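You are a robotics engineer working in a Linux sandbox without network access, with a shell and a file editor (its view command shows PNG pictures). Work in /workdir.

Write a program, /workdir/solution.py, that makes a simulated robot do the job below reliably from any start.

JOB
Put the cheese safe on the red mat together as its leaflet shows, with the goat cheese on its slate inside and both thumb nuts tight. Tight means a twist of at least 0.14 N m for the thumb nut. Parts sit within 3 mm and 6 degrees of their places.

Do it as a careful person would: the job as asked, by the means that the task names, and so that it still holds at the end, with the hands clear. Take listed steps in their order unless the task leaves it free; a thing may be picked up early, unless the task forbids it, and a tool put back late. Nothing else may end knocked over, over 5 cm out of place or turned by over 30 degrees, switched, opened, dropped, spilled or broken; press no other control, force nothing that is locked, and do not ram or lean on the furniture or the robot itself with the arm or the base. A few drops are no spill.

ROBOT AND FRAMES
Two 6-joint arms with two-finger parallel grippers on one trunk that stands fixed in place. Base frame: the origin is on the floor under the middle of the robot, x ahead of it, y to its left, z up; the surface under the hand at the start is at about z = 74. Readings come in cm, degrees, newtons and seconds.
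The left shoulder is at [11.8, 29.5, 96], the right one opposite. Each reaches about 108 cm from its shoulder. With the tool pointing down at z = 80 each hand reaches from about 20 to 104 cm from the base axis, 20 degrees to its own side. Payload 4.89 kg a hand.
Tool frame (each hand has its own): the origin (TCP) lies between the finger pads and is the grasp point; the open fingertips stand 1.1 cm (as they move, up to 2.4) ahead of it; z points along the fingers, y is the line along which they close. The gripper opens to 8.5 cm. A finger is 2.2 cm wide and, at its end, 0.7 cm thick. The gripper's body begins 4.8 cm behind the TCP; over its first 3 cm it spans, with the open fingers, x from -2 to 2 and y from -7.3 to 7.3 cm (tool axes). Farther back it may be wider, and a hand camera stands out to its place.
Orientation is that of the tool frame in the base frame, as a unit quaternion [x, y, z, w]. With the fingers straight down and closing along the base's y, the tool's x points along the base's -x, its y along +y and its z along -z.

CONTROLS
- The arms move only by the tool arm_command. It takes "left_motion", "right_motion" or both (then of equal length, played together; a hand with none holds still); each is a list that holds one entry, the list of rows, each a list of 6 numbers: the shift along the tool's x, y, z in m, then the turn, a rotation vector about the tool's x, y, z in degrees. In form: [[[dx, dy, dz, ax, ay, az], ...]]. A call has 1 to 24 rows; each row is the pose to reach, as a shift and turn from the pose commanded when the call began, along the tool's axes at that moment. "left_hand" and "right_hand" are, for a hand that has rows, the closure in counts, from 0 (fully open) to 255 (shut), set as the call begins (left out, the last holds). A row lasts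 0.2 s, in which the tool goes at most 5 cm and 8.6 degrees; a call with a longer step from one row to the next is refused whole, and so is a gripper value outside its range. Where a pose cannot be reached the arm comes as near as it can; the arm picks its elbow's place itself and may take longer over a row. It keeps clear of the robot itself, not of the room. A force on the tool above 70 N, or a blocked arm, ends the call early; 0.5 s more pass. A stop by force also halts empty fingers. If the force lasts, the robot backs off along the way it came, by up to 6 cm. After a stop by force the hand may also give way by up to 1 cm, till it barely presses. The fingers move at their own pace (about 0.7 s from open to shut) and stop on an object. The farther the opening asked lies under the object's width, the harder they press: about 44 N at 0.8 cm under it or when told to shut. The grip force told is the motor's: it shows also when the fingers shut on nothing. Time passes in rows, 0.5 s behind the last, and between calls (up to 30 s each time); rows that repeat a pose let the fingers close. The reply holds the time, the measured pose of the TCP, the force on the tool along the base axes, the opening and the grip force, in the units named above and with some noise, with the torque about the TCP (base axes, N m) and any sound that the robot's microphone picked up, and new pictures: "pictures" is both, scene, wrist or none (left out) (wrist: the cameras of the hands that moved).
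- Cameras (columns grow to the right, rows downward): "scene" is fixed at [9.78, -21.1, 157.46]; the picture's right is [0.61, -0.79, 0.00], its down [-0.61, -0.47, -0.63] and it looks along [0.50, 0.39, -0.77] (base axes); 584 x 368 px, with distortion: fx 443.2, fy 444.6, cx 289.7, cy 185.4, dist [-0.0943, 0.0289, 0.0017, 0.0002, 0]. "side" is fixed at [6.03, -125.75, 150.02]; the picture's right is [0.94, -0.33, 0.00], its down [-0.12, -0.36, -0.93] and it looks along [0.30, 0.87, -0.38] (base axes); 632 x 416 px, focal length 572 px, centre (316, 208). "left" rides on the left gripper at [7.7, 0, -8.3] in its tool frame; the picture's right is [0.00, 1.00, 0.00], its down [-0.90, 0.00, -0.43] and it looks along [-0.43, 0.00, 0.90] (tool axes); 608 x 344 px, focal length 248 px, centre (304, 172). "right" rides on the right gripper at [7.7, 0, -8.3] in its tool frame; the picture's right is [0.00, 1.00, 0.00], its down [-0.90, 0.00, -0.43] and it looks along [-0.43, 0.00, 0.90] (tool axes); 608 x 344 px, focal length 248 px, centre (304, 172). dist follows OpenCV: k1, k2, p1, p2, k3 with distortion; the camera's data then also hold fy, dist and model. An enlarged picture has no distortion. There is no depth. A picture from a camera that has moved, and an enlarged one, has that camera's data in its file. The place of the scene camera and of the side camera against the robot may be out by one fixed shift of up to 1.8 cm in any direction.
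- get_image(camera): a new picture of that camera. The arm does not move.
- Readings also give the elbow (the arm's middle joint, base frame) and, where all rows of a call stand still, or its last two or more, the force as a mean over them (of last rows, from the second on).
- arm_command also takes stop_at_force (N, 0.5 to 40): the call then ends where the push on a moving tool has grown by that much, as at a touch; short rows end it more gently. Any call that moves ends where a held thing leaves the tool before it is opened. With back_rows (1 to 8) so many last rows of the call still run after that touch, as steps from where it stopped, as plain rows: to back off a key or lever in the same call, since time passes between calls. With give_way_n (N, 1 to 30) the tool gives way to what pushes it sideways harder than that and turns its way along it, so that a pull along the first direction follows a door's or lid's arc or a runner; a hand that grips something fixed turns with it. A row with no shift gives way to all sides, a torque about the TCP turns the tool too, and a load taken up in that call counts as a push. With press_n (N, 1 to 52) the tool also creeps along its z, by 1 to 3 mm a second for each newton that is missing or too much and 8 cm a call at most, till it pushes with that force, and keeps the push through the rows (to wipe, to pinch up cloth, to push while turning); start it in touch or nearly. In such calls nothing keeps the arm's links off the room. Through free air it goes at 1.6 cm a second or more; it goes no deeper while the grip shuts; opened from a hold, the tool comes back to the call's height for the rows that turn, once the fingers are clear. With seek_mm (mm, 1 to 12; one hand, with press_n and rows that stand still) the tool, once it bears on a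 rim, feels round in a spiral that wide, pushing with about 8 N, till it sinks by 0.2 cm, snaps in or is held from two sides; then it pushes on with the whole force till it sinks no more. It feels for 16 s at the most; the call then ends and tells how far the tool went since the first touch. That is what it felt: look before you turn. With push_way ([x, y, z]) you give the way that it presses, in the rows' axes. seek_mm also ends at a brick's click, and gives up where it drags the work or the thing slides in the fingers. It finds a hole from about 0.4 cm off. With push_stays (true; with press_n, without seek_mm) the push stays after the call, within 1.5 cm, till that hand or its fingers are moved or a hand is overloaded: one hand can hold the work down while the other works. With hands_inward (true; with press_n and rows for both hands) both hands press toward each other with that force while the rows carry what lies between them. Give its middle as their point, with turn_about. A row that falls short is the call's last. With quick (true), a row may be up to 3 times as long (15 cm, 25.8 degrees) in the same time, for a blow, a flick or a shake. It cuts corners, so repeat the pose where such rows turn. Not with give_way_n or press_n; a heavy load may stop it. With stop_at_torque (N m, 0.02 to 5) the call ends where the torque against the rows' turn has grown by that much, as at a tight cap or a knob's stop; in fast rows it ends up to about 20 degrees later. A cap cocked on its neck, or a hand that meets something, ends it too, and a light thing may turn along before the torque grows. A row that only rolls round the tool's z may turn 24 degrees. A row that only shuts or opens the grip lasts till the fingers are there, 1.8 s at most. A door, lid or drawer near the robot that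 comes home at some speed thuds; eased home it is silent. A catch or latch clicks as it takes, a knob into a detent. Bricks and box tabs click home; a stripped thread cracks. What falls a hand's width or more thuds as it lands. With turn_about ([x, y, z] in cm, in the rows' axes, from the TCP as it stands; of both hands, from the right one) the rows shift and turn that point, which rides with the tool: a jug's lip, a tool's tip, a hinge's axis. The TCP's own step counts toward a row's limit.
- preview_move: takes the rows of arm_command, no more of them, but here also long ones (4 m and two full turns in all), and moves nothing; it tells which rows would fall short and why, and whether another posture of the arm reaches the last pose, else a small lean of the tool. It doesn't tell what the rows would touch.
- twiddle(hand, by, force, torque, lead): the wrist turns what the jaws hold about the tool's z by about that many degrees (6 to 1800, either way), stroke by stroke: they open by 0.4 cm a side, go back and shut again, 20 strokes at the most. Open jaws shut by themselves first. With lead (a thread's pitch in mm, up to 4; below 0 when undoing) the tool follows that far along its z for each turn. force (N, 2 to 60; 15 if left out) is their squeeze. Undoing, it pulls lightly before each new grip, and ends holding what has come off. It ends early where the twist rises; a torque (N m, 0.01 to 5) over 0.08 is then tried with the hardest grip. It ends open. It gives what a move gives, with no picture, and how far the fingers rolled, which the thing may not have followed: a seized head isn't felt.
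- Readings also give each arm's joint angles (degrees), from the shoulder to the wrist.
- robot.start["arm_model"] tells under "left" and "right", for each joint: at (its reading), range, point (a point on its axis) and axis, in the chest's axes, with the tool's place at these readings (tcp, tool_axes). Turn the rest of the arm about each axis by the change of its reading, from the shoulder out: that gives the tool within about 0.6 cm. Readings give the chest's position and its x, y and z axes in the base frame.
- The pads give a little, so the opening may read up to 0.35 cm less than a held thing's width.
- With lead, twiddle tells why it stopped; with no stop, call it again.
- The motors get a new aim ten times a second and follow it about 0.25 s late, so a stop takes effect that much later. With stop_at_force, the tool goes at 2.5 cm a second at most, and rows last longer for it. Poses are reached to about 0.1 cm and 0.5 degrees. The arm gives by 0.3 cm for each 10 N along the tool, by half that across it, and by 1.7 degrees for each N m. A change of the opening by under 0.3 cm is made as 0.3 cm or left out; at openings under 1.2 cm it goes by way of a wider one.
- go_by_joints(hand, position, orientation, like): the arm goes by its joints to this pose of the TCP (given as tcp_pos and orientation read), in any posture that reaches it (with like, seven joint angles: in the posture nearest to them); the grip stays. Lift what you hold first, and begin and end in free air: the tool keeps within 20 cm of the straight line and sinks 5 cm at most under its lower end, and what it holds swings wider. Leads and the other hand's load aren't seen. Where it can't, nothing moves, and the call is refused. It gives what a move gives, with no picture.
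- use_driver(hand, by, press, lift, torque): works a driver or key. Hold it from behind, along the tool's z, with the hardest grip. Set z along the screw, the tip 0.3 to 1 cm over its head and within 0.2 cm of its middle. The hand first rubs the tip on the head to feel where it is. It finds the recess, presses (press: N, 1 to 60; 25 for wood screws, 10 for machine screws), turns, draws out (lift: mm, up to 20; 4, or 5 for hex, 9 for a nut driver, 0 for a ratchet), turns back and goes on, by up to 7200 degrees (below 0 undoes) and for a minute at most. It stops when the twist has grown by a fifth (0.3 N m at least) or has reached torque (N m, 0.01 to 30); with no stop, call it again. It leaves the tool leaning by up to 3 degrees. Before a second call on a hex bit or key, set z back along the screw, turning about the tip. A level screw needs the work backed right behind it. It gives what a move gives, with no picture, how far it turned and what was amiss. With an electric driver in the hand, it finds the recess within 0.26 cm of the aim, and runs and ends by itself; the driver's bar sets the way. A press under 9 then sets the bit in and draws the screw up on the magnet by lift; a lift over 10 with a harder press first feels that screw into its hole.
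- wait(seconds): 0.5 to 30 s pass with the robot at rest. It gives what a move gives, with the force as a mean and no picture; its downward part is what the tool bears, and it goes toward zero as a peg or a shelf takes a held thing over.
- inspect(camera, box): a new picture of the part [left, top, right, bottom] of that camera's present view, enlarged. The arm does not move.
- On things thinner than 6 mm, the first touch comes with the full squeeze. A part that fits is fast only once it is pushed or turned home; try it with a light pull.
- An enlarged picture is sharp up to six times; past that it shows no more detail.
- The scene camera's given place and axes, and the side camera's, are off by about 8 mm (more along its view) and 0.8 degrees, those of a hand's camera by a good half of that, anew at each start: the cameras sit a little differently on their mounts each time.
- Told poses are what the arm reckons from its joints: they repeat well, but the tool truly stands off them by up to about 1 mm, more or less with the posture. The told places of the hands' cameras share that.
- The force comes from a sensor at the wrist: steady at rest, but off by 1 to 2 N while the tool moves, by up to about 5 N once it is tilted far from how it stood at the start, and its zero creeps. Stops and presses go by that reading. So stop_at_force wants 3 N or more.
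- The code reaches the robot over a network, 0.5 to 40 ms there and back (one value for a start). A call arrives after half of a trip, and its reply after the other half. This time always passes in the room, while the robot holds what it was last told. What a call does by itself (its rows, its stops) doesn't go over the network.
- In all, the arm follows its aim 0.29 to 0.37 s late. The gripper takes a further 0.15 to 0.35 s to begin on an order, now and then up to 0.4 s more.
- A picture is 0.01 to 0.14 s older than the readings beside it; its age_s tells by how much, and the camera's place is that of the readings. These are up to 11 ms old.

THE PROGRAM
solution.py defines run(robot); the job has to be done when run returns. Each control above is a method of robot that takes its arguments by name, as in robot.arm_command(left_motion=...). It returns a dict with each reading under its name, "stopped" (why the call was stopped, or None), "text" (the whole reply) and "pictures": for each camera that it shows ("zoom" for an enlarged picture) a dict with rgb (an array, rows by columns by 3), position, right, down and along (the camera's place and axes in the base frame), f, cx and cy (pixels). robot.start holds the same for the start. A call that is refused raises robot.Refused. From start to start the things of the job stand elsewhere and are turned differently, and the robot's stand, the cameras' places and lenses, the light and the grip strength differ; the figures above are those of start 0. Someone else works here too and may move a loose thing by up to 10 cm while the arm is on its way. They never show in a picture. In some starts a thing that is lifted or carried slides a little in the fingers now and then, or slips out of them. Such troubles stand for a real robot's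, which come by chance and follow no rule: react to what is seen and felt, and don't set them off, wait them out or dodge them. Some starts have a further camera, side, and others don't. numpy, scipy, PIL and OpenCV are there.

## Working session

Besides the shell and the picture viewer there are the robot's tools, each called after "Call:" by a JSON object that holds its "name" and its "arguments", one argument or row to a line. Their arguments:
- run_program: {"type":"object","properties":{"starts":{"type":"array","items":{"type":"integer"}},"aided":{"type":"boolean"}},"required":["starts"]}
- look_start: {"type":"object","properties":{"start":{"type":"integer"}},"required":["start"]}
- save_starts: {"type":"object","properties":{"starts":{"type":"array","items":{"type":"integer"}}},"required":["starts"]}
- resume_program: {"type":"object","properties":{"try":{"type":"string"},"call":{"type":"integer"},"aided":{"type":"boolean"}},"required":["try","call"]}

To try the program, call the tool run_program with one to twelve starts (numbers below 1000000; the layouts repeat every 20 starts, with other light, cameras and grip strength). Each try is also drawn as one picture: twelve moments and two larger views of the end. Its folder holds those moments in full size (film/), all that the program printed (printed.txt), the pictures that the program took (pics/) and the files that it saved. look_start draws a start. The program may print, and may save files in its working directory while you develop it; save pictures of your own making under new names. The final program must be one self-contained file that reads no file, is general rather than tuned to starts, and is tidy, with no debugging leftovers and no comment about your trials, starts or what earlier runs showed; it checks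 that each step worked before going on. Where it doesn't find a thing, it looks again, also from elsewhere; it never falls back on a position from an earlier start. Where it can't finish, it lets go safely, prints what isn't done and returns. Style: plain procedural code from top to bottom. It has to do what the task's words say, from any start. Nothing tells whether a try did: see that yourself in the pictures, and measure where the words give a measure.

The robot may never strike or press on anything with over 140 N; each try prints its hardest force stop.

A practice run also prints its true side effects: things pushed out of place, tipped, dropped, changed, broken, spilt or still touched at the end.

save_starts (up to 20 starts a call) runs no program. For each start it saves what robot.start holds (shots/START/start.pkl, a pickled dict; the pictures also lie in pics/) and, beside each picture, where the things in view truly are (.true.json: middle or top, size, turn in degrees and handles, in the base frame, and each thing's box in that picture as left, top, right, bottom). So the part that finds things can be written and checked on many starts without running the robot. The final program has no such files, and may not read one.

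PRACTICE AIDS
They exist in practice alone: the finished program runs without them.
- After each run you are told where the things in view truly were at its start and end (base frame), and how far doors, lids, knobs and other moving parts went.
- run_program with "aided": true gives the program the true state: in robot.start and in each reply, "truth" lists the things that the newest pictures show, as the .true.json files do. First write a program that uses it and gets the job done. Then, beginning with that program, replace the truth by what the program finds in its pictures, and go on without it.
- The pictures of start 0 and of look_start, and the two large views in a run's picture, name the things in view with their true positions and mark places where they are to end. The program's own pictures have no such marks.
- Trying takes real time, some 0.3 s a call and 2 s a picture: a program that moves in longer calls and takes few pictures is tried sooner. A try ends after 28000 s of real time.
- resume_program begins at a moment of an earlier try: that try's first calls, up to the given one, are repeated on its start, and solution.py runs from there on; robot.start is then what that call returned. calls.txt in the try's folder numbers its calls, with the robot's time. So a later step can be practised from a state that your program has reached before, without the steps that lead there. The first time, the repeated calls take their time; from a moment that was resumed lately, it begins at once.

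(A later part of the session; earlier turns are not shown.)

Call:
{"name": "run_program", "arguments": {
  "starts": [100,101,102,103,104,105,106,107,108,109,110,111],
  "aided": true
}}

```text
start 100: the program ran to its end; ended at 88 s after 51 calls; force stops 0; side effects: none; picture: runs/015_start100/film.png
truly, at the start (base frame, cm): cheese safe frame middle [59.1, 4.6, 79.7], turned -97.0 degrees; cheese slate middle [72.5, 7.5, 74.6], turned 19.0 degrees; goat cheese box middle [67.3, 25.4, 75.4], turned 100.0 degrees; gauze panel middle [42.4, 21.6, 78.7], turned -90.0 degrees; gauze panel middle [46.6, 21.6, 78.7], turned -90.0 degrees; gauze panel middle [50.8, 21.6, 78.7], turned -90.0 degrees; gauze panel middle [55.0, 21.6, 78.7], turned -90.0 degrees; cheese safe roof middle [39.5, -4.3, 75.6], turned -142.0 degrees; thumb nut middle [42.5, 10.0, 74.8], turned 132.0 degrees; thumb nut middle [71.2, -3.4, 74.8], turned 21.0 degrees; small valve middle [57.0, 40.0, 77.7], turned -40.0 degrees; small valve middle [51.0, 40.0, 77.7], turned -125.0 degrees; transformer cover middle [68.0, 38.5, 76.3], turned -90.0 degrees; short valve holder middle [54.0, 40.0, 74.8], turned -90.0 degrees; control knob middle [57.5, 33.7, 74.9], turned -130.0 degrees; control knob middle [51.0, 33.7, 74.9], turned -30.0 degrees
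truly, at the end (base frame, cm): cheese safe frame middle [59.1, 4.6, 79.7], turned -97.0 degrees; cheese slate middle [72.5, 7.5, 74.6], turned 19.0 degrees; goat cheese box middle [67.3, 25.4, 75.4], turned 100.0 degrees; gauze panel middle [42.4, 21.6, 78.7], turned -90.0 degrees; gauze panel middle [46.6, 21.6, 78.7], turned -90.0 degrees; gauze panel middle [50.8, 21.6, 78.7], turned -90.0 degrees; gauze panel middle [55.0, 21.6, 78.7], turned -90.0 degrees; cheese safe roof middle [39.5, -4.3, 75.6], turned -142.0 degrees; thumb nut middle [42.5, 10.0, 74.8], turned 132.0 degrees; thumb nut middle [71.2, -3.4, 74.8], turned 21.0 degrees; small valve middle [51.0, 40.0, 77.7], turned -125.0 degrees; grinding ring middle [52.0, -55.0, 74.9], turned -90.0 degrees; small valve middle [57.0, 40.0, 77.7], turned -40.0 degrees; grinder spindle middle [57.0, -45.0, 80.7], turned -90.0 degrees; valve amplifier middle [57.5, 55.0, 78.3], turned -90.0 degrees; short valve holder middle [54.0, 40.0, 74.8], turned -90.0 degrees

start 101: the program ran to its end; ended at 91 s after 50 calls; force stops 0; side effects: none; picture: runs/015_start101/film.png
truly, at the start (base frame, cm): cheese safe frame middle [62.1, -2.0, 79.7], turned -85.0 degrees; cheese slate middle [67.4, -27.7, 74.6], turned -142.0 degrees; goat cheese box middle [70.2, -18.1, 75.4], turned -33.0 degrees; gauze panel middle [54.1, 16.2, 78.7], turned -104.0 degrees; gauze panel middle [58.2, 15.2, 78.7], turned -104.0 degrees; gauze panel middle [62.2, 14.2, 78.7], turned -104.0 degrees; gauze panel middle [66.3, 13.2, 78.7], turned -104.0 degrees; cheese safe roof middle [51.8, -19.0, 75.6], turned -160.0 degrees; thumb nut middle [63.3, -15.4, 74.8], turned -63.0 degrees; thumb nut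 middle [35.0, 7.0, 74.8], turned -9.0 degrees; grinder body middle [64.0, -38.5, 78.3], turned -90.0 degrees; grinder spring middle [54.0, -33.5, 75.0], turned -90.0 degrees; grinding cone middle [52.0, -40.0, 74.9], turned -90.0 degrees; leaflet middle [88.4, -50.0, 87.3], turned -90.0 degrees; grinder spindle middle [57.0, -50.0, 80.7], turned -90.0 degrees; panel holder middle [60.2, 14.7, 74.8], turned -104.0 degrees
truly, at the end (base frame, cm): cheese safe frame middle [62.1, -2.0, 79.7], turned -85.0 degrees; cheese slate middle [67.4, -27.7, 74.6], turned -142.0 degrees; goat cheese box middle [70.2, -18.1, 75.4], turned -33.0 degrees; gauze panel middle [54.1, 16.2, 78.7], turned -104.0 degrees; gauze panel middle [58.2, 15.2, 78.7], turned -104.0 degrees; gauze panel middle [62.2, 14.2, 78.7], turned -104.0 degrees; gauze panel middle [66.3, 13.2, 78.7], turned -104.0 degrees; cheese safe roof middle [51.8, -19.0, 75.6], turned -160.0 degrees; thumb nut middle [63.3, -15.4, 74.8], turned -63.0 degrees; thumb nut middle [35.0, 7.0, 74.8], turned -9.0 degrees; small valve middle [51.0, 35.0, 77.7], turned -125.0 degrees; grinding cone middle [52.0, -40.0, 74.9], turned -90.0 degrees; valve amplifier middle [57.5, 50.0, 78.3], turned -90.0 degrees; grinder spindle middle [57.0, -50.0, 80.7], turned -90.0 degrees; grinding ring middle [52.0, -60.0, 74.9], turned -90.0 degrees; small valve middle [57.0, 35.0, 77.7], turned -40.0 degrees

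start 102: the program ran to its end; ended at 90 s after 51 calls; force stops 0; side effects: none; picture: runs/015_start102/film.png
truly, at the start (base frame, cm): cheese safe frame middle [61.2, 6.0, 79.7], turned -88.0 degrees; cheese slate middle [67.3, -25.2, 74.6], turned -178.0 degrees; goat cheese box middle [72.2, 3.3, 75.4], turned 76.0 degrees; gauze panel middle [55.0, 21.8, 78.7], turned -77.0 degrees; gauze panel middle [59.0, 22.8, 78.7], turned -77.0 degrees; gauze panel middle [63.1, 23.7, 78.7], turned -77.0 degrees; gauze panel middle [67.2, 24.7, 78.7], turned -77.0 degrees; cheese safe roof middle [55.0, -15.4, 75.6], turned -171.0 degrees; thumb nut middle [47.5, 3.1, 74.8], turned -98.0 degrees; thumb nut middle [42.7, 14.8, 74.8], turned -163.0 degrees; small valve middle [57.0, 40.0, 77.7], turned -40.0 degrees; small valve middle [51.0, 40.0, 77.7], turned -125.0 degrees; control knob middle [57.5, 33.7, 74.9], turned -130.0 degrees; transformer cover middle [68.0, 38.5, 76.3], turned -90.0 degrees; control knob middle [51.0, 33.7, 74.9], turned -30.0 degrees; panel holder middle [61.1, 23.2, 74.8], turned -77.0 degrees
truly, at the end (base frame, cm): cheese safe frame middle [61.2, 6.0, 79.7], turned -88.0 degrees; cheese slate middle [67.3, -25.2, 74.6], turned -178.0 degrees; goat cheese box middle [72.2, 3.3, 75.4], turned 76.0 degrees; gauze panel middle [55.0, 21.8, 78.7], turned -77.0 degrees; gauze panel middle [59.0, 22.8, 78.7], turned -77.0 degrees; gauze panel middle [63.1, 23.7, 78.7], turned -77.0 degrees; gauze panel middle [67.2, 24.7, 78.7], turned -77.0 degrees; cheese safe roof middle [55.0, -15.4, 75.6], turned -171.0 degrees; thumb nut middle [47.5, 3.1, 74.8], turned -98.0 degrees; thumb nut middle [42.7, 14.8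, 74.8], turned -163.0 degrees; small valve middle [51.0, 40.0, 77.7], turned -125.0 degrees; grinding ring middle [52.0, -55.0, 74.9], turned -90.0 degrees; small valve middle [57.0, 40.0, 77.7], turned -40.0 degrees; grinder spindle middle [57.0, -45.0, 80.7], turned -90.0 degrees; valve amplifier middle [57.5, 55.0, 78.3], turned -90.0 degrees; short valve holder middle [54.0, 40.0, 74.8], turned -90.0 degrees

start 103: the program ran to its end; ended at 90 s after 51 calls; force stops 0; side effects: none; picture: runs/015_start103/film.png
truly, at the start (base frame, cm): cheese safe frame middle [70.2, -4.5, 79.7], turned 170.0 degrees; cheese slate middle [74.0, -31.8, 74.6], turned 170.0 degrees; goat cheese box middle [73.1, -18.5, 75.4], turned -124.0 degrees; gauze panel middle [59.8, 13.0, 78.7], turned -94.0 degrees; gauze panel middle [63.9, 12.7, 78.7], turned -94.0 degrees; gauze panel middle [68.1, 12.4, 78.7], turned -94.0 degrees; gauze panel middle [72.3, 12.2, 78.7], turned -94.0 degrees; cheese safe roof middle [56.7, -25.9, 75.6], turned 48.0 degrees; thumb nut middle [59.7, -7.9, 74.8], turned -118.0 degrees; thumb nut middle [44.7, -9.1, 74.8], turned 41.0 degrees; small valve middle [56.0, 30.0, 77.7], turned -125.0 degrees; small valve middle [62.0, 30.0, 77.7], turned -40.0 degrees; short valve holder middle [59.0, 30.0, 74.8], turned -90.0 degrees; control knob middle [56.0, 23.7, 74.9], turned -30.0 degrees; control knob middle [62.5, 23.7, 74.9], turned -130.0 degrees; transformer cover middle [73.0, 28.5, 76.3], turned -90.0 degrees
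truly, at the end (base frame, cm): cheese safe frame middle [70.2, -4.5, 79.7], turned 170.0 degrees; cheese slate middle [74.0, -31.8, 74.6], turned 170.0 degrees; goat cheese box middle [73.1, -18.5, 75.4], turned -124.0 degrees; gauze panel middle [59.8, 13.0, 78.7], turned -94.0 degrees; gauze panel middle [63.9, 12.7, 78.7], turned -94.0 degrees; gauze panel middle [68.1, 12.4, 78.7], turned -94.0 degrees; gauze panel middle [72.3, 12.2, 78.7], turned -94.0 degrees; cheese safe roof middle [56.7, -25.9, 75.6], turned 48.0 degrees; thumb nut middle [59.7, -7.9, 74.8], turned -118.0 degrees; thumb nut middle [44.7, -9.1, 74.8], turned 41.0 degrees; grinding cone middle [57.0, -45.0, 74.9], turned -90.0 degrees; small valve middle [56.0, 30.0, 77.7], turned -125.0 degrees; valve amplifier middle [62.5, 45.0, 78.3], turned -90.0 degrees; grinder spring middle [59.0, -38.5, 75.0], turned -90.0 degrees; grinder spindle middle [62.0, -55.0, 80.7], turned -90.0 degrees; grinding ring middle [57.0, -65.0, 74.9], turned -90.0 degrees

start 104: the program ran to its end; ended at 89 s after 50 calls; force stops 0; side effects: none; picture: runs/015_start104/film.png
truly, at the start (base frame, cm): cheese safe frame middle [60.2, -0.1, 79.7], turned -102.0 degrees; cheese slate middle [69.5, -21.1, 74.6], turned 34.0 degrees; goat cheese box middle [67.2, -11.8, 75.4], turned -179.0 degrees; gauze panel middle [44.5, 15.8, 78.7], turned -93.0 degrees; gauze panel middle [48.7, 15.5, 78.7], turned -93.0 degrees; gauze panel middle [52.8, 15.3, 78.7], turned -93.0 degrees; gauze panel middle [57.0, 15.1, 78.7], turned -93.0 degrees; cheese safe roof middle [51.1, -17.8, 75.6], turned -23.0 degrees; thumb nut middle [41.7, -6.1, 74.8], turned -112.0 degrees; thumb nut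 middle [74.3, 6.5, 74.8], turned 73.0 degrees; small valve middle [57.0, 35.0, 77.7], turned -40.0 degrees; small valve middle [51.0, 35.0, 77.7], turned -125.0 degrees; control knob middle [57.5, 28.7, 74.9], turned -130.0 degrees; transformer cover middle [68.0, 33.5, 76.3], turned -90.0 degrees; control knob middle [51.0, 28.7, 74.9], turned -30.0 degrees; short valve holder middle [54.0, 35.0, 74.8], turned -90.0 degrees
truly, at the end (base frame, cm): cheese safe frame middle [60.2, -0.1, 79.7], turned -102.0 degrees; cheese slate middle [69.5, -21.1, 74.6], turned 34.0 degrees; goat cheese box middle [67.2, -11.8, 75.4], turned -179.0 degrees; gauze panel middle [44.5, 15.8, 78.7], turned -93.0 degrees; gauze panel middle [48.7, 15.5, 78.7], turned -93.0 degrees; gauze panel middle [52.8, 15.3, 78.7], turned -93.0 degrees; gauze panel middle [57.0, 15.1, 78.7], turned -93.0 degrees; cheese safe roof middle [51.1, -17.8, 75.6], turned -23.0 degrees; thumb nut middle [41.7, -6.1, 74.8], turned -112.0 degrees; thumb nut middle [74.3, 6.5, 74.8], turned 73.0 degrees; small valve middle [51.0, 35.0, 77.7], turned -125.0 degrees; valve amplifier middle [57.5, 50.0, 78.3], turned -90.0 degrees; grinding cone middle [52.0, -40.0, 74.9], turned -90.0 degrees; grinder spindle middle [57.0, -50.0, 80.7], turned -90.0 degrees; grinding ring middle [52.0, -60.0, 74.9], turned -90.0 degrees; small valve middle [57.0, 35.0, 77.7], turned -40.0 degrees

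start 105: the program ran to its end; ended at 90 s after 51 calls; force stops 0; side effects: none; picture: runs/015_start105/film.png
truly, at the start (base frame, cm): cheese safe frame middle [55.8, 5.3, 79.7], turned -96.0 degrees; cheese slate middle [71.2, -27.3, 74.6], turned 86.0 degrees; goat cheese box middle [64.6, -9.7, 75.4], turned -130.0 degrees; gauze panel middle [49.4, 23.8, 78.7], turned -101.0 degrees; gauze panel middle [53.5, 23.0, 78.7], turned -101.0 degrees; gauze panel middle [57.7, 22.3, 78.7], turned -101.0 degrees; gauze panel middle [61.8, 21.5, 78.7], turned -101.0 degrees; cheese safe roof middle [39.9, -18.9, 75.6], turned 70.0 degrees; thumb nut middle [66.0, 1.2, 74.8], turned 59.0 degrees; thumb nut middle [71.1, 8.7, 74.8], turned -75.0 degrees; small valve middle [57.0, 40.0, 77.7], turned -40.0 degrees; transformer cover middle [68.0, 38.5, 76.3], turned -90.0 degrees; small valve middle [51.0, 40.0, 77.7], turned -125.0 degrees; control knob middle [57.5, 33.7, 74.9], turned -130.0 degrees; short valve holder middle [54.0, 40.0, 74.8], turned -90.0 degrees; control knob middle [51.0, 33.7, 74.9], turned -30.0 degrees
truly, at the end (base frame, cm): cheese safe frame middle [55.8, 5.3, 79.7], turned -96.0 degrees; cheese slate middle [71.2, -27.3, 74.6], turned 86.0 degrees; goat cheese box middle [64.6, -9.7, 75.4], turned -130.0 degrees; gauze panel middle [49.4, 23.8, 78.7], turned -101.0 degrees; gauze panel middle [53.5, 23.0, 78.7], turned -101.0 degrees; gauze panel middle [57.7, 22.3, 78.7], turned -101.0 degrees; gauze panel middle [61.8, 21.5, 78.7], turned -101.0 degrees; cheese safe roof middle [39.9, -18.9, 75.6], turned 70.0 degrees; thumb nut middle [66.0, 1.2, 74.8], turned 59.0 degrees; thumb nut middle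 [71.1, 8.7, 74.8], turned -75.0 degrees; small valve middle [51.0, 40.0, 77.7], turned -125.0 degrees; grinding ring middle [52.0, -55.0, 74.9], turned -90.0 degrees; small valve middle [57.0, 40.0, 77.7], turned -40.0 degrees; grinder spindle middle [57.0, -45.0, 80.7], turned -90.0 degrees; valve amplifier middle [57.5, 55.0, 78.3], turned -90.0 degrees; short valve holder middle [54.0, 40.0, 74.8], turned -90.0 degrees

start 106: the program ran to its end; ended at 89 s after 51 calls; force stops 0; side effects: none; picture: runs/015_start106/film.png
truly, at the start (base frame, cm): cheese safe frame middle [51.8, -6.4, 79.7], turned -81.0 degrees; cheese slate middle [69.9, -24.5, 74.6], turned 33.0 degrees; goat cheese box middle [68.2, -2.0, 75.4], turned -160.0 degrees; gauze panel middle [55.1, 12.8, 78.7], turned -89.0 degrees; gauze panel middle [59.3, 12.9, 78.7], turned -89.0 degrees; gauze panel middle [63.5, 13.0, 78.7], turned -89.0 degrees; gauze panel middle [67.7, 13.1, 78.7], turned -89.0 degrees; cheese safe roof middle [53.1, -26.4, 75.6], turned 64.0 degrees; thumb nut middle [68.1, -9.5, 74.8], turned 148.0 degrees; thumb nut middle [39.4, -4.6, 74.8], turned -119.0 degrees; small valve middle [57.0, 30.0, 77.7], turned -40.0 degrees; small valve middle [51.0, 30.0, 77.7], turned -125.0 degrees; control knob middle [57.5, 23.7, 74.9], turned -130.0 degrees; transformer cover middle [68.0, 28.5, 76.3], turned -90.0 degrees; panel holder middle [61.4, 12.9, 74.8], turned -89.0 degrees; control knob middle [51.0, 23.7, 74.9], turned -30.0 degrees
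truly, at the end (base frame, cm): cheese safe frame middle [51.8, -6.4, 79.7], turned -81.0 degrees; cheese slate middle [69.9, -24.5, 74.6], turned 33.0 degrees; goat cheese box middle [68.2, -2.0, 75.4], turned -160.0 degrees; gauze panel middle [55.1, 12.8, 78.7], turned -89.0 degrees; gauze panel middle [59.3, 12.9, 78.7], turned -89.0 degrees; gauze panel middle [63.5, 13.0, 78.7], turned -89.0 degrees; gauze panel middle [67.7, 13.1, 78.7], turned -89.0 degrees; cheese safe roof middle [53.1, -26.4, 75.6], turned 64.0 degrees; thumb nut middle [68.1, -9.5, 74.8], turned 148.0 degrees; thumb nut middle [39.4, -4.6, 74.8], turned -119.0 degrees; grinding cone middle [52.0, -45.0, 74.9], turned -90.0 degrees; valve amplifier middle [57.5, 45.0, 78.3], turned -90.0 degrees; grinder spindle middle [57.0, -55.0, 80.7], turned -90.0 degrees; grinder spring middle [54.0, -38.5, 75.0], turned -90.0 degrees; grinder body middle [64.0, -43.5, 78.3], turned -90.0 degrees; grinding ring middle [52.0, -65.0, 74.9], turned -90.0 degrees

start 107: the program ran to its end; ended at 92 s after 51 calls; force stops 0; side effects: none; picture: runs/015_start107/film.png
truly, at the start (base frame, cm): cheese safe frame middle [59.4, -1.7, 79.7], turned 164.0 degrees; cheese slate middle [64.8, -20.0, 74.6], turned 76.0 degrees; goat cheese box middle [72.2, -9.8, 75.4], turned -44.0 degrees; gauze panel middle [48.5, 16.4, 78.7], turned -75.0 degrees; gauze panel middle [52.5, 17.5, 78.7], turned -75.0 degrees; gauze panel middle [56.6, 18.6, 78.7], turned -75.0 degrees; gauze panel middle [60.6, 19.8, 78.7], turned -75.0 degrees; cheese safe roof middle [43.7, -20.7, 75.6], turned 23.0 degrees; thumb nut middle [47.8, 3.7, 74.8], turned 90.0 degrees; thumb nut middle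 [39.6, 22.8, 74.8], turned -21.0 degrees; transformer cover middle [68.0, 33.5, 76.3], turned -90.0 degrees; small valve middle [57.0, 35.0, 77.7], turned -40.0 degrees; grinder body middle [64.0, -38.5, 78.3], turned -90.0 degrees; small valve middle [51.0, 35.0, 77.7], turned -125.0 degrees; control knob middle [57.5, 28.7, 74.9], turned -130.0 degrees; short valve holder middle [54.0, 35.0, 74.8], turned -90.0 degrees
truly, at the end (base frame, cm): cheese safe frame middle [59.4, -1.7, 79.7], turned 164.0 degrees; cheese slate middle [64.8, -20.0, 74.6], turned 76.0 degrees; goat cheese box middle [72.2, -9.8, 75.4], turned -44.0 degrees; gauze panel middle [48.5, 16.4, 78.7], turned -75.0 degrees; gauze panel middle [52.5, 17.5, 78.7], turned -75.0 degrees; gauze panel middle [56.6, 18.6, 78.7], turned -75.0 degrees; gauze panel middle [60.6, 19.8, 78.7], turned -75.0 degrees; cheese safe roof middle [43.7, -20.7, 75.6], turned 23.0 degrees; thumb nut middle [47.8, 3.7, 74.8], turned 90.0 degrees; thumb nut middle [39.6, 22.8, 74.8], turned -21.0 degrees; small valve middle [51.0, 35.0, 77.7], turned -125.0 degrees; grinding cone middle [52.0, -40.0, 74.9], turned -90.0 degrees; valve amplifier middle [57.5, 50.0, 78.3], turned -90.0 degrees; grinder spindle middle [57.0, -50.0, 80.7], turned -90.0 degrees; grinding ring middle [52.0, -60.0, 74.9], turned -90.0 degrees; small valve middle [57.0, 35.0, 77.7], turned -40.0 degrees

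start 108: the program ran to its end; ended at 91 s after 51 calls; force stops 0; side effects: none; picture: runs/015_start108/film.png
truly, at the start (base frame, cm): cheese safe frame middle [63.4, -4.3, 79.7], turned -84.0 degrees; cheese slate middle [73.9, -29.6, 74.6], turned -85.0 degrees; goat cheese box middle [78.1, -7.7, 75.4], turned 12.0 degrees; gauze panel middle [48.4, 11.1, 78.7], turned -82.0 degrees; gauze panel middle [52.6, 11.7, 78.7], turned -82.0 degrees; gauze panel middle [56.8, 12.2, 78.7], turned -82.0 degrees; gauze panel middle [60.9, 12.8, 78.7], turned -82.0 degrees; cheese safe roof middle [55.2, -26.8, 75.6], turned 165.0 degrees; thumb nut middle [76.2, -20.7, 74.8], turned 52.0 degrees; thumb nut middle [73.9, 1.0, 74.8], turned 98.0 degrees; small valve middle [56.0, 30.0, 77.7], turned -125.0 degrees; grinder body middle [69.0, -43.5, 78.3], turned -90.0 degrees; panel holder middle [54.7, 12.0, 74.8], turned -82.0 degrees; control knob middle [56.0, 23.7, 74.9], turned -30.0 degrees; small valve middle [62.0, 30.0, 77.7], turned -40.0 degrees; control knob middle [62.5, 23.7, 74.9], turned -130.0 degrees
truly, at the end (base frame, cm): cheese safe frame middle [63.4, -4.3, 79.7], turned -84.0 degrees; cheese slate middle [73.9, -29.6, 74.6], turned -85.0 degrees; goat cheese box middle [78.1, -7.7, 75.4], turned 12.0 degrees; gauze panel middle [48.4, 11.1, 78.7], turned -82.0 degrees; gauze panel middle [52.6, 11.7, 78.7], turned -82.0 degrees; gauze panel middle [56.8, 12.2, 78.7], turned -82.0 degrees; gauze panel middle [60.9, 12.8, 78.7], turned -82.0 degrees; cheese safe roof middle [55.2, -26.8, 75.6], turned 165.0 degrees; thumb nut middle [76.2, -20.7, 74.8], turned 52.0 degrees; thumb nut middle [73.9, 1.0, 74.8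], turned 98.0 degrees; grinding cone middle [57.0, -45.0, 74.9], turned -90.0 degrees; small valve middle [56.0, 30.0, 77.7], turned -125.0 degrees; valve amplifier middle [62.5, 45.0, 78.3], turned -90.0 degrees; grinder spring middle [59.0, -38.5, 75.0], turned -90.0 degrees; grinder spindle middle [62.0, -55.0, 80.7], turned -90.0 degrees; grinding ring middle [57.0, -65.0, 74.9], turned -90.0 degrees

start 109: the program ran to its end; ended at 89 s after 51 calls; force stops 0; side effects: none; picture: runs/015_start109/film.png
truly, at the start (base frame, cm): cheese safe frame middle [57.1, 3.2, 79.7], turned -99.0 degrees; cheese slate middle [71.7, 7.8, 74.6], turned -144.0 degrees; goat cheese box middle [68.1, -10.2, 75.4], turned 3.0 degrees; gauze panel middle [56.9, 21.0, 78.7], turned -86.0 degrees; gauze panel middle [61.1, 21.3, 78.7], turned -86.0 degrees; gauze panel middle [65.3, 21.6, 78.7], turned -86.0 degrees; gauze panel middle [69.5, 22.0, 78.7], turned -86.0 degrees; cheese safe roof middle [38.0, -11.5, 75.6], turned -168.0 degrees; thumb nut middle [48.3, 17.0, 74.8], turned -1.0 degrees; thumb nut middle [62.6, -16.2, 74.8], turned -119.0 degrees; small valve middle [57.0, 40.0, 77.7], turned -40.0 degrees; small valve middle [51.0, 40.0, 77.7], turned -125.0 degrees; valve amplifier middle [57.5, 55.0, 78.3], turned -90.0 degrees; transformer cover middle [68.0, 38.5, 76.3], turned -90.0 degrees; short valve holder middle [54.0, 40.0, 74.8], turned -90.0 degrees; control knob middle [57.5, 33.7, 74.9], turned -130.0 degrees
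truly, at the end (base frame, cm): cheese safe frame middle [57.1, 3.2, 79.7], turned -99.0 degrees; cheese slate middle [71.7, 7.8, 74.6], turned -144.0 degrees; goat cheese box middle [68.1, -10.2, 75.4], turned 3.0 degrees; gauze panel middle [56.9, 21.0, 78.7], turned -86.0 degrees; gauze panel middle [61.1, 21.3, 78.7], turned -86.0 degrees; gauze panel middle [65.3, 21.6, 78.7], turned -86.0 degrees; gauze panel middle [69.5, 22.0, 78.7], turned -86.0 degrees; cheese safe roof middle [38.0, -11.5, 75.6], turned -168.0 degrees; thumb nut middle [48.3, 17.0, 74.8], turned -1.0 degrees; thumb nut middle [62.6, -16.2, 74.8], turned -119.0 degrees; small valve middle [51.0, 40.0, 77.7], turned -125.0 degrees; grinding ring middle [52.0, -55.0, 74.9], turned -90.0 degrees; small valve middle [57.0, 40.0, 77.7], turned -40.0 degrees; grinder spindle middle [57.0, -45.0, 80.7], turned -90.0 degrees; valve amplifier middle [57.5, 55.0, 78.3], turned -90.0 degrees; short valve holder middle [54.0, 40.0, 74.8], turned -90.0 degrees

start 110: the program ran to its end; ended at 93 s after 52 calls; force stops 0; side effects: none; picture: runs/015_start110/film.png
truly, at the start (base frame, cm): cheese safe frame middle [66.8, -11.0, 79.7], turned 101.0 degrees; cheese slate middle [68.8, -29.1, 74.6], turned 164.0 degrees; goat cheese box middle [61.6, -40.9, 75.4], turned -96.0 degrees; gauze panel middle [42.1, 7.0, 78.7], turned -107.0 degrees; gauze panel middle [46.1, 5.9, 78.7], turned -107.0 degrees; gauze panel middle [50.2, 4.7, 78.7], turned -107.0 degrees; gauze panel middle [54.2, 3.5, 78.7], turned -107.0 degrees; cheese safe roof middle [48.5, -31.9, 75.6], turned -173.0 degrees; thumb nut middle [43.3, -13.1, 74.8], turned -58.0 degrees; thumb nut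 middle [62.0, 11.1, 74.8], turned -113.0 degrees; transformer cover middle [68.0, 23.5, 76.3], turned -90.0 degrees; small valve middle [57.0, 25.0, 77.7], turned -40.0 degrees; control knob middle [57.5, 18.7, 74.9], turned -130.0 degrees; small valve middle [51.0, 25.0, 77.7], turned -125.0 degrees; grinder body middle [64.0, -48.5, 78.3], turned -90.0 degrees; control knob middle [51.0, 18.7, 74.9], turned -30.0 degrees
truly, at the end (base frame, cm): cheese safe frame middle [66.8, -11.0, 79.7], turned 101.0 degrees; cheese slate middle [68.8, -29.1, 74.6], turned 164.0 degrees; goat cheese box middle [61.6, -40.9, 75.4], turned -96.0 degrees; gauze panel middle [42.1, 7.0, 78.7], turned -107.0 degrees; gauze panel middle [46.1, 5.9, 78.7], turned -107.0 degrees; gauze panel middle [50.2, 4.7, 78.7], turned -107.0 degrees; gauze panel middle [54.2, 3.5, 78.7], turned -107.0 degrees; cheese safe roof middle [48.5, -31.9, 75.6], turned -173.0 degrees; thumb nut middle [43.3, -13.1, 74.8], turned -58.0 degrees; thumb nut middle [62.0, 11.1, 74.8], turned -113.0 degrees; grinding cone middle [52.0, -50.0, 74.9], turned -90.0 degrees; grinder spring middle [54.0, -43.5, 75.0], turned -90.0 degrees; valve amplifier middle [57.5, 40.0, 78.3], turned -90.0 degrees; grinder spindle middle [57.0, -60.0, 80.7], turned -90.0 degrees; grinder body middle [64.0, -48.5, 78.3], turned -90.0 degrees; long valve holder middle [58.5, 56.5, 74.8], turned -90.0 degrees

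start 111: the program ran to its end; ended at 88 s after 50 calls; force stops 0; side effects: none; picture: runs/015_start111/film.png
truly, at the start (base frame, cm): cheese safe frame middle [72.3, 2.8, 79.7], turned -100.0 degrees; cheese slate middle [85.5, -22.3, 74.6], turned -55.0 degrees; goat cheese box middle [85.3, 6.9, 75.4], turned 34.0 degrees; gauze panel middle [73.0, 22.3, 78.7], turned -81.0 degrees; gauze panel middle [77.1, 22.9, 78.7], turned -81.0 degrees; gauze panel middle [81.3, 23.6, 78.7], turned -81.0 degrees; gauze panel middle [85.4, 24.3, 78.7], turned -81.0 degrees; cheese safe roof middle [53.0, -10.1, 75.6], turned 74.0 degrees; thumb nut middle [48.4, 15.3, 74.8], turned -87.0 degrees; thumb nut middle [56.4, 7.2, 74.8], turned 156.0 degrees; small valve middle [66.0, 40.0, 77.7], turned -125.0 degrees; grinder spring middle [69.0, -28.5, 75.0], turned -90.0 degrees; small valve middle [72.0, 40.0, 77.7], turned -40.0 degrees; grinder body middle [79.0, -33.5, 78.3], turned -90.0 degrees; short valve holder middle [69.0, 40.0, 74.8], turned -90.0 degrees; control knob middle [66.0, 33.7, 74.9], turned -30.0 degrees
truly, at the end (base frame, cm): cheese safe frame middle [72.3, 2.8, 79.7], turned -100.0 degrees; cheese slate middle [85.5, -22.3, 74.6], turned -55.0 degrees; goat cheese box middle [85.3, 6.9, 75.4], turned 34.0 degrees; gauze panel middle [73.0, 22.3, 78.7], turned -81.0 degrees; gauze panel middle [77.1, 22.9, 78.7], turned -81.0 degrees; gauze panel middle [81.3, 23.6, 78.7], turned -81.0 degrees; gauze panel middle [85.4, 24.3, 78.7], turned -81.0 degrees; cheese safe roof middle [53.0, -10.1, 75.6], turned 74.0 degrees; thumb nut middle [48.4, 15.3, 74.8], turned -87.0 degrees; thumb nut middle [56.4, 7.2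, 74.8], turned 156.0 degrees; small valve middle [66.0, 40.0, 77.7], turned -125.0 degrees; grinding ring middle [67.0, -55.0, 74.9], turned -90.0 degrees; grinding cone middle [67.0, -35.0, 74.9], turned -90.0 degrees; control knob middle [66.0, 33.7, 74.9], turned -30.0 degrees; short valve holder middle [69.0, 40.0, 74.8], turned -90.0 degrees; small valve middle [72.0, 40.0, 77.7], turned -40.0 degrees
```

Call:
{"name": "run_program", "arguments": {
  "starts": [112,113,114,115,116,117,118,119],
  "aided": true
}}

```text
start 112: the program ran to its end; ended at 91 s after 50 calls; force stops 0; side effects: none; picture: runs/016_start112/film.png
truly, at the start (base frame, cm): cheese safe frame middle [58.4, 0.4, 79.7], turned -82.0 degrees; cheese slate middle [67.9, -28.0, 74.6], turned -102.0 degrees; goat cheese box middle [64.6, -14.6, 75.4], turned 71.0 degrees; gauze panel middle [53.1, 18.2, 78.7], turned -98.0 degrees; gauze panel middle [57.3, 17.6, 78.7], turned -98.0 degrees; gauze panel middle [61.4, 17.0, 78.7], turned -98.0 degrees; gauze panel middle [65.6, 16.4, 78.7], turned -98.0 degrees; cheese safe roof middle [45.2, -17.3, 75.6], turned 52.0 degrees; thumb nut middle [72.3, 19.8, 74.8], turned 126.0 degrees; thumb nut middle [73.9, -2.9, 74.8], turned 102.0 degrees; small valve middle [62.0, 35.0, 77.7], turned -40.0 degrees; transformer cover middle [73.0, 33.5, 76.3], turned -90.0 degrees; small valve middle [56.0, 35.0, 77.7], turned -125.0 degrees; valve amplifier middle [62.5, 50.0, 78.3], turned -90.0 degrees; short valve holder middle [59.0, 35.0, 74.8], turned -90.0 degrees; control knob middle [62.5, 28.7, 74.9], turned -130.0 degrees
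truly, at the end (base frame, cm): cheese safe frame middle [58.4, 0.4, 79.7], turned -82.0 degrees; cheese slate middle [67.9, -28.0, 74.6], turned -102.0 degrees; goat cheese box middle [64.6, -14.6, 75.4], turned 71.0 degrees; gauze panel middle [53.1, 18.2, 78.7], turned -98.0 degrees; gauze panel middle [57.3, 17.6, 78.7], turned -98.0 degrees; gauze panel middle [61.4, 17.0, 78.7], turned -98.0 degrees; gauze panel middle [65.6, 16.4, 78.7], turned -98.0 degrees; cheese safe roof middle [45.2, -17.3, 75.6], turned 52.0 degrees; thumb nut middle [72.3, 19.8, 74.8], turned 126.0 degrees; thumb nut middle [73.9, -2.9, 74.8], turned 102.0 degrees; small valve middle [56.0, 35.0, 77.7], turned -125.0 degrees; grinding cone middle [57.0, -40.0, 74.9], turned -90.0 degrees; valve amplifier middle [62.5, 50.0, 78.3], turned -90.0 degrees; grinding ring middle [57.0, -60.0, 74.9], turned -90.0 degrees; grinder spindle middle [62.0, -50.0, 80.7], turned -90.0 degrees; small valve middle [62.0, 35.0, 77.7], turned -40.0 degrees

start 113: the program ran to its end; ended at 91 s after 51 calls; force stops 0; side effects: none; picture: runs/016_start113/film.png
truly, at the start (base frame, cm): cheese safe frame middle [60.9, 4.8, 79.7], turned -92.0 degrees; cheese slate middle [72.1, -20.9, 74.6], turned -33.0 degrees; goat cheese box middle [48.3, -27.3, 75.4], turned 15.0 degrees; gauze panel middle [44.8, 20.9, 78.7], turned -99.0 degrees; gauze panel middle [49.0, 20.2, 78.7], turned -99.0 degrees; gauze panel middle [53.1, 19.6, 78.7], turned -99.0 degrees; gauze panel middle [57.3, 19.0, 78.7], turned -99.0 degrees; cheese safe roof middle [39.1, -12.4, 75.6], turned 153.0 degrees; thumb nut middle [66.7, -12.2, 74.8], turned -109.0 degrees; thumb nut middle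 [38.0, 16.4, 74.8], turned -13.0 degrees; small valve middle [57.0, 40.0, 77.7], turned -40.0 degrees; transformer cover middle [68.0, 38.5, 76.3], turned -90.0 degrees; grinder body middle [64.0, -33.5, 78.3], turned -90.0 degrees; small valve middle [51.0, 40.0, 77.7], turned -125.0 degrees; control knob middle [57.5, 33.7, 74.9], turned -130.0 degrees; grinder spring middle [54.0, -28.5, 75.0], turned -90.0 degrees
truly, at the end (base frame, cm): cheese safe frame middle [60.9, 4.8, 79.7], turned -92.0 degrees; cheese slate middle [72.1, -20.9, 74.6], turned -33.0 degrees; goat cheese box middle [48.3, -27.3, 75.4], turned 15.0 degrees; gauze panel middle [44.8, 20.9, 78.7], turned -99.0 degrees; gauze panel middle [49.0, 20.2, 78.7], turned -99.0 degrees; gauze panel middle [53.1, 19.6, 78.7], turned -99.0 degrees; gauze panel middle [57.3, 19.0, 78.7], turned -99.0 degrees; cheese safe roof middle [39.1, -12.4, 75.6], turned 153.0 degrees; thumb nut middle [66.7, -12.2, 74.8], turned -109.0 degrees; thumb nut middle [38.0, 16.4, 74.8], turned -13.0 degrees; small valve middle [51.0, 40.0, 77.7], turned -125.0 degrees; grinding ring middle [52.0, -55.0, 74.9], turned -90.0 degrees; small valve middle [57.0, 40.0, 77.7], turned -40.0 degrees; grinder spindle middle [57.0, -45.0, 80.7], turned -90.0 degrees; valve amplifier middle [57.5, 55.0, 78.3], turned -90.0 degrees; short valve holder middle [54.0, 40.0, 74.8], turned -90.0 degrees

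start 114: the program ran to its end; ended at 92 s after 51 calls; force stops 0; side effects: none; picture: runs/016_start114/film.png
truly, at the start (base frame, cm): cheese safe frame middle [59.0, -7.1, 79.7], turned -90.0 degrees; cheese slate middle [70.5, -27.0, 74.6], turned 151.0 degrees; goat cheese box middle [42.4, -21.4, 75.4], turned -119.0 degrees; gauze panel middle [56.8, 7.5, 78.7], turned -89.0 degrees; gauze panel middle [61.0, 7.5, 78.7], turned -89.0 degrees; gauze panel middle [65.2, 7.6, 78.7], turned -89.0 degrees; gauze panel middle [69.4, 7.6, 78.7], turned -89.0 degrees; cheese safe roof middle [57.4, -23.7, 75.6], turned -93.0 degrees; thumb nut middle [73.0, -7.2, 74.8], turned 46.0 degrees; thumb nut middle [46.7, -5.2, 74.8], turned -76.0 degrees; small valve middle [57.0, 30.0, 77.7], turned -40.0 degrees; transformer cover middle [68.0, 28.5, 76.3], turned -90.0 degrees; small valve middle [51.0, 30.0, 77.7], turned -125.0 degrees; control knob middle [57.5, 23.7, 74.9], turned -130.0 degrees; grinder body middle [64.0, -43.5, 78.3], turned -90.0 degrees; short valve holder middle [54.0, 30.0, 74.8], turned -90.0 degrees
truly, at the end (base frame, cm): cheese safe frame middle [59.0, -7.1, 79.7], turned -90.0 degrees; cheese slate middle [70.5, -27.0, 74.6], turned 151.0 degrees; goat cheese box middle [42.4, -21.4, 75.4], turned -119.0 degrees; gauze panel middle [56.8, 7.5, 78.7], turned -89.0 degrees; gauze panel middle [61.0, 7.5, 78.7], turned -89.0 degrees; gauze panel middle [65.2, 7.6, 78.7], turned -89.0 degrees; gauze panel middle [69.4, 7.6, 78.7], turned -89.0 degrees; cheese safe roof middle [57.4, -23.7, 75.6], turned -93.0 degrees; thumb nut middle [73.0, -7.2, 74.8], turned 46.0 degrees; thumb nut middle [46.7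, -5.2, 74.8], turned -76.0 degrees; grinding cone middle [52.0, -45.0, 74.9], turned -90.0 degrees; valve amplifier middle [57.5, 45.0, 78.3], turned -90.0 degrees; small valve middle [51.0, 30.0, 77.7], turned -125.0 degrees; grinder spindle middle [57.0, -55.0, 80.7], turned -90.0 degrees; grinder spring middle [54.0, -38.5, 75.0], turned -90.0 degrees; grinder body middle [64.0, -43.5, 78.3], turned -90.0 degrees

start 115: the program ran to its end; ended at 90 s after 51 calls; force stops 0; side effects: none; picture: runs/016_start115/film.png
truly, at the start (base frame, cm): cheese safe frame middle [56.5, 4.8, 79.7], turned -98.0 degrees; cheese slate middle [70.9, 16.0, 74.6], turned 29.0 degrees; goat cheese box middle [69.0, 4.8, 75.4], turned 104.0 degrees; gauze panel middle [44.9, 21.7, 78.7], turned -79.0 degrees; gauze panel middle [49.0, 22.5, 78.7], turned -79.0 degrees; gauze panel middle [53.1, 23.3, 78.7], turned -79.0 degrees; gauze panel middle [57.3, 24.1, 78.7], turned -79.0 degrees; cheese safe roof middle [39.0, -12.8, 75.6], turned -103.0 degrees; thumb nut middle [71.4, -6.8, 74.8], turned 177.0 degrees; thumb nut middle [60.1, -7.4, 74.8], turned 144.0 degrees; grinder body middle [64.0, -33.5, 78.3], turned -90.0 degrees; grinder spring middle [54.0, -28.5, 75.0], turned -90.0 degrees; small valve middle [51.0, 40.0, 77.7], turned -125.0 degrees; small valve middle [57.0, 40.0, 77.7], turned -40.0 degrees; control knob middle [51.0, 33.7, 74.9], turned -30.0 degrees; panel holder middle [51.1, 22.9, 74.8], turned -79.0 degrees
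truly, at the end (base frame, cm): cheese safe frame middle [56.5, 4.8, 79.7], turned -98.0 degrees; cheese slate middle [70.9, 16.0, 74.6], turned 29.0 degrees; goat cheese box middle [69.0, 4.8, 75.4], turned 104.0 degrees; gauze panel middle [44.9, 21.7, 78.7], turned -79.0 degrees; gauze panel middle [49.0, 22.5, 78.7], turned -79.0 degrees; gauze panel middle [53.1, 23.3, 78.7], turned -79.0 degrees; gauze panel middle [57.3, 24.1, 78.7], turned -79.0 degrees; cheese safe roof middle [39.0, -12.8, 75.6], turned -103.0 degrees; thumb nut middle [71.4, -6.8, 74.8], turned 177.0 degrees; thumb nut middle [60.1, -7.4, 74.8], turned 144.0 degrees; small valve middle [51.0, 40.0, 77.7], turned -125.0 degrees; grinding ring middle [52.0, -55.0, 74.9], turned -90.0 degrees; small valve middle [57.0, 40.0, 77.7], turned -40.0 degrees; grinder spindle middle [57.0, -45.0, 80.7], turned -90.0 degrees; valve amplifier middle [57.5, 55.0, 78.3], turned -90.0 degrees; short valve holder middle [54.0, 40.0, 74.8], turned -90.0 degrees

start 116: the program ran to its end; ended at 89 s after 52 calls; force stops 0; side effects: none; picture: runs/016_start116/film.png
truly, at the start (base frame, cm): cheese safe frame middle [83.7, 1.4, 79.7], turned -2.0 degrees; cheese slate middle [79.1, -19.7, 74.6], turned 36.0 degrees; goat cheese box middle [83.5, -30.0, 75.4], turned -137.0 degrees; gauze panel middle [55.0, 10.3, 78.7], turned -85.0 degrees; gauze panel middle [59.2, 10.7, 78.7], turned -85.0 degrees; gauze panel middle [63.4, 11.1, 78.7], turned -85.0 degrees; gauze panel middle [67.5, 11.5, 78.7], turned -85.0 degrees; cheese safe roof middle [61.9, -17.5, 75.6], turned 48.0 degrees; thumb nut middle [74.4, 13.4, 74.8], turned -3.0 degrees; thumb nut middle [71.4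, -2.3, 74.8], turned -89.0 degrees; grinder spring middle [69.0, -33.5, 75.0], turned -90.0 degrees; grinding cone middle [67.0, -40.0, 74.9], turned -90.0 degrees; small valve middle [66.0, 35.0, 77.7], turned -125.0 degrees; panel holder middle [61.3, 10.9, 74.8], turned -85.0 degrees; control knob middle [66.0, 28.7, 74.9], turned -30.0 degrees; small valve middle [72.0, 35.0, 77.7], turned -40.0 degrees
truly, at the end (base frame, cm): cheese safe frame middle [83.7, 1.4, 79.7], turned -2.0 degrees; cheese slate middle [79.1, -19.7, 74.6], turned 36.0 degrees; goat cheese box middle [83.5, -30.0, 75.4], turned -137.0 degrees; gauze panel middle [55.0, 10.3, 78.7], turned -85.0 degrees; gauze panel middle [59.2, 10.7, 78.7], turned -85.0 degrees; gauze panel middle [63.4, 11.1, 78.7], turned -85.0 degrees; gauze panel middle [67.5, 11.5, 78.7], turned -85.0 degrees; cheese safe roof middle [61.9, -17.5, 75.6], turned 48.0 degrees; thumb nut middle [74.4, 13.4, 74.8], turned -3.0 degrees; thumb nut middle [71.4, -2.3, 74.8], turned -89.0 degrees; small valve middle [66.0, 35.0, 77.7], turned -125.0 degrees; grinding cone middle [67.0, -40.0, 74.9], turned -90.0 degrees; grinding ring middle [67.0, -60.0, 74.9], turned -90.0 degrees

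start 117: the program ran to its end; ended at 89 s after 51 calls; force stops 0; side effects: none; picture: runs/016_start117/film.png
truly, at the start (base frame, cm): cheese safe frame middle [64.4, 5.7, 79.7], turned -80.0 degrees; cheese slate middle [60.4, -20.4, 74.6], turned 86.0 degrees; goat cheese box middle [75.6, -6.4, 75.4], turned 17.0 degrees; gauze panel middle [50.2, 21.0, 78.7], turned -88.0 degrees; gauze panel middle [54.4, 21.1, 78.7], turned -88.0 degrees; gauze panel middle [58.6, 21.3, 78.7], turned -88.0 degrees; gauze panel middle [62.8, 21.4, 78.7], turned -88.0 degrees; cheese safe roof middle [45.2, -0.8, 75.6], turned 29.0 degrees; thumb nut middle [76.4, 5.0, 74.8], turned -16.0 degrees; thumb nut middle [70.1, 17.1, 74.8], turned 36.0 degrees; small valve middle [62.0, 40.0, 77.7], turned -40.0 degrees; small valve middle [56.0, 40.0, 77.7], turned -125.0 degrees; transformer cover middle [73.0, 38.5, 76.3], turned -90.0 degrees; short valve holder middle [59.0, 40.0, 74.8], turned -90.0 degrees; control knob middle [62.5, 33.7, 74.9], turned -130.0 degrees; control knob middle [56.0, 33.7, 74.9], turned -30.0 degrees
truly, at the end (base frame, cm): cheese safe frame middle [64.4, 5.7, 79.7], turned -80.0 degrees; cheese slate middle [60.4, -20.4, 74.6], turned 86.0 degrees; goat cheese box middle [75.6, -6.4, 75.4], turned 17.0 degrees; gauze panel middle [50.2, 21.0, 78.7], turned -88.0 degrees; gauze panel middle [54.4, 21.1, 78.7], turned -88.0 degrees; gauze panel middle [58.6, 21.3, 78.7], turned -88.0 degrees; gauze panel middle [62.8, 21.4, 78.7], turned -88.0 degrees; cheese safe roof middle [45.2, -0.8, 75.6], turned 29.0 degrees; thumb nut middle [76.4, 5.0, 74.8], turned -16.0 degrees; thumb nut middle [70.1, 17.1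, 74.8], turned 36.0 degrees; small valve middle [56.0, 40.0, 77.7], turned -125.0 degrees; grinding ring middle [57.0, -55.0, 74.9], turned -90.0 degrees; small valve middle [62.0, 40.0, 77.7], turned -40.0 degrees; grinder spindle middle [62.0, -45.0, 80.7], turned -90.0 degrees; short valve holder middle [59.0, 40.0, 74.8], turned -90.0 degrees; grinding cone middle [57.0, -35.0, 74.9], turned -90.0 degrees

start 118: the program ran to its end; ended at 89 s after 50 calls; force stops 0; side effects: none; picture: runs/016_start118/film.png
truly, at the start (base frame, cm): cheese safe frame middle [66.8, 4.3, 79.7], turned -92.0 degrees; cheese slate middle [78.6, 2.1, 74.6], turned 162.0 degrees; goat cheese box middle [60.6, -23.2, 75.4], turned -180.0 degrees; gauze panel middle [59.1, 18.6, 78.7], turned -90.0 degrees; gauze panel middle [63.3, 18.6, 78.7], turned -90.0 degrees; gauze panel middle [67.5, 18.6, 78.7], turned -90.0 degrees; gauze panel middle [71.7, 18.6, 78.7], turned -90.0 degrees; cheese safe roof middle [59.0, -11.8, 75.6], turned -90.0 degrees; thumb nut middle [70.0, -19.0, 74.8], turned 46.0 degrees; thumb nut middle [49.4, -13.9, 74.8], turned 154.0 degrees; grinder spring middle [59.0, -28.5, 75.0], turned -90.0 degrees; grinder body middle [69.0, -33.5, 78.3], turned -90.0 degrees; grinding cone middle [57.0, -35.0, 74.9], turned -90.0 degrees; small valve middle [62.0, 40.0, 77.7], turned -40.0 degrees; transformer cover middle [73.0, 38.5, 76.3], turned -90.0 degrees; small valve middle [56.0, 40.0, 77.7], turned -125.0 degrees
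truly, at the end (base frame, cm): cheese safe frame middle [66.8, 4.3, 79.7], turned -92.0 degrees; cheese slate middle [78.6, 2.1, 74.6], turned 162.0 degrees; goat cheese box middle [60.6, -23.2, 75.4], turned -180.0 degrees; gauze panel middle [59.1, 18.6, 78.7], turned -90.0 degrees; gauze panel middle [63.3, 18.6, 78.7], turned -90.0 degrees; gauze panel middle [67.5, 18.6, 78.7], turned -90.0 degrees; gauze panel middle [71.7, 18.6, 78.7], turned -90.0 degrees; cheese safe roof middle [59.0, -11.8, 75.6], turned -90.0 degrees; thumb nut middle [70.0, -19.0, 74.8], turned 46.0 degrees; thumb nut middle [49.4, -13.9, 74.8], turned 154.0 degrees; small valve middle [56.0, 40.0, 77.7], turned -125.0 degrees; grinding ring middle [57.0, -55.0, 74.9], turned -90.0 degrees; small valve middle [62.0, 40.0, 77.7], turned -40.0 degrees; grinder spindle middle [62.0, -45.0, 80.7], turned -90.0 degrees; short valve holder middle [59.0, 40.0, 74.8], turned -90.0 degrees; grinding cone middle [57.0, -35.0, 74.9], turned -90.0 degrees

start 119: the program ran to its end; ended at 89 s after 51 calls; force stops 0; side effects: none; picture: runs/016_start119/film.png
truly, at the start (base frame, cm): cheese safe frame middle [71.0, 8.2, 79.7], turned -112.0 degrees; cheese slate middle [77.7, -12.6, 74.6], turned -176.0 degrees; goat cheese box middle [55.7, 8.3, 75.4], turned -171.0 degrees; gauze panel middle [68.3, 25.7, 78.7], turned -88.0 degrees; gauze panel middle [72.5, 25.9, 78.7], turned -88.0 degrees; gauze panel middle [76.7, 26.1, 78.7], turned -88.0 degrees; gauze panel middle [80.9, 26.2, 78.7], turned -88.0 degrees; cheese safe roof middle [57.0, -11.1, 75.6], turned 96.0 degrees; thumb nut middle [52.5, 23.3, 74.8], turned -75.0 degrees; thumb nut middle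 [63.0, 24.4, 74.8], turned -157.0 degrees; small valve middle [67.0, 45.0, 77.7], turned -40.0 degrees; small valve middle [61.0, 45.0, 77.7], turned -125.0 degrees; short valve holder middle [64.0, 45.0, 74.8], turned -90.0 degrees; transformer cover middle [78.0, 43.5, 76.3], turned -90.0 degrees; control knob middle [67.5, 38.7, 74.9], turned -130.0 degrees; valve amplifier middle [67.5, 60.0, 78.3], turned -90.0 degrees
truly, at the end (base frame, cm): cheese safe frame middle [71.0, 8.2, 79.7], turned -112.0 degrees; cheese slate middle [77.7, -12.6, 74.6], turned -176.0 degrees; goat cheese box middle [55.7, 8.3, 75.4], turned -171.0 degrees; gauze panel middle [68.3, 25.7, 78.7], turned -88.0 degrees; gauze panel middle [72.5, 25.9, 78.7], turned -88.0 degrees; gauze panel middle [76.7, 26.1, 78.7], turned -88.0 degrees; gauze panel middle [80.9, 26.2, 78.7], turned -88.0 degrees; cheese safe roof middle [57.0, -11.1, 75.6], turned 96.0 degrees; thumb nut middle [52.5, 23.3, 74.8], turned -75.0 degrees; thumb nut middle [63.0, 24.4, 74.8], turned -157.0 degrees; small valve middle [61.0, 45.0, 77.7], turned -125.0 degrees; grinding ring middle [62.0, -50.0, 74.9], turned -90.0 degrees; control knob middle [61.0, 38.7, 74.9], turned -30.0 degrees; small valve middle [67.0, 45.0, 77.7], turned -40.0 degrees; short valve holder middle [64.0, 45.0, 74.8], turned -90.0 degrees; grinder spindle middle [67.0, -40.0, 80.7], turned -90.0 degrees
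```

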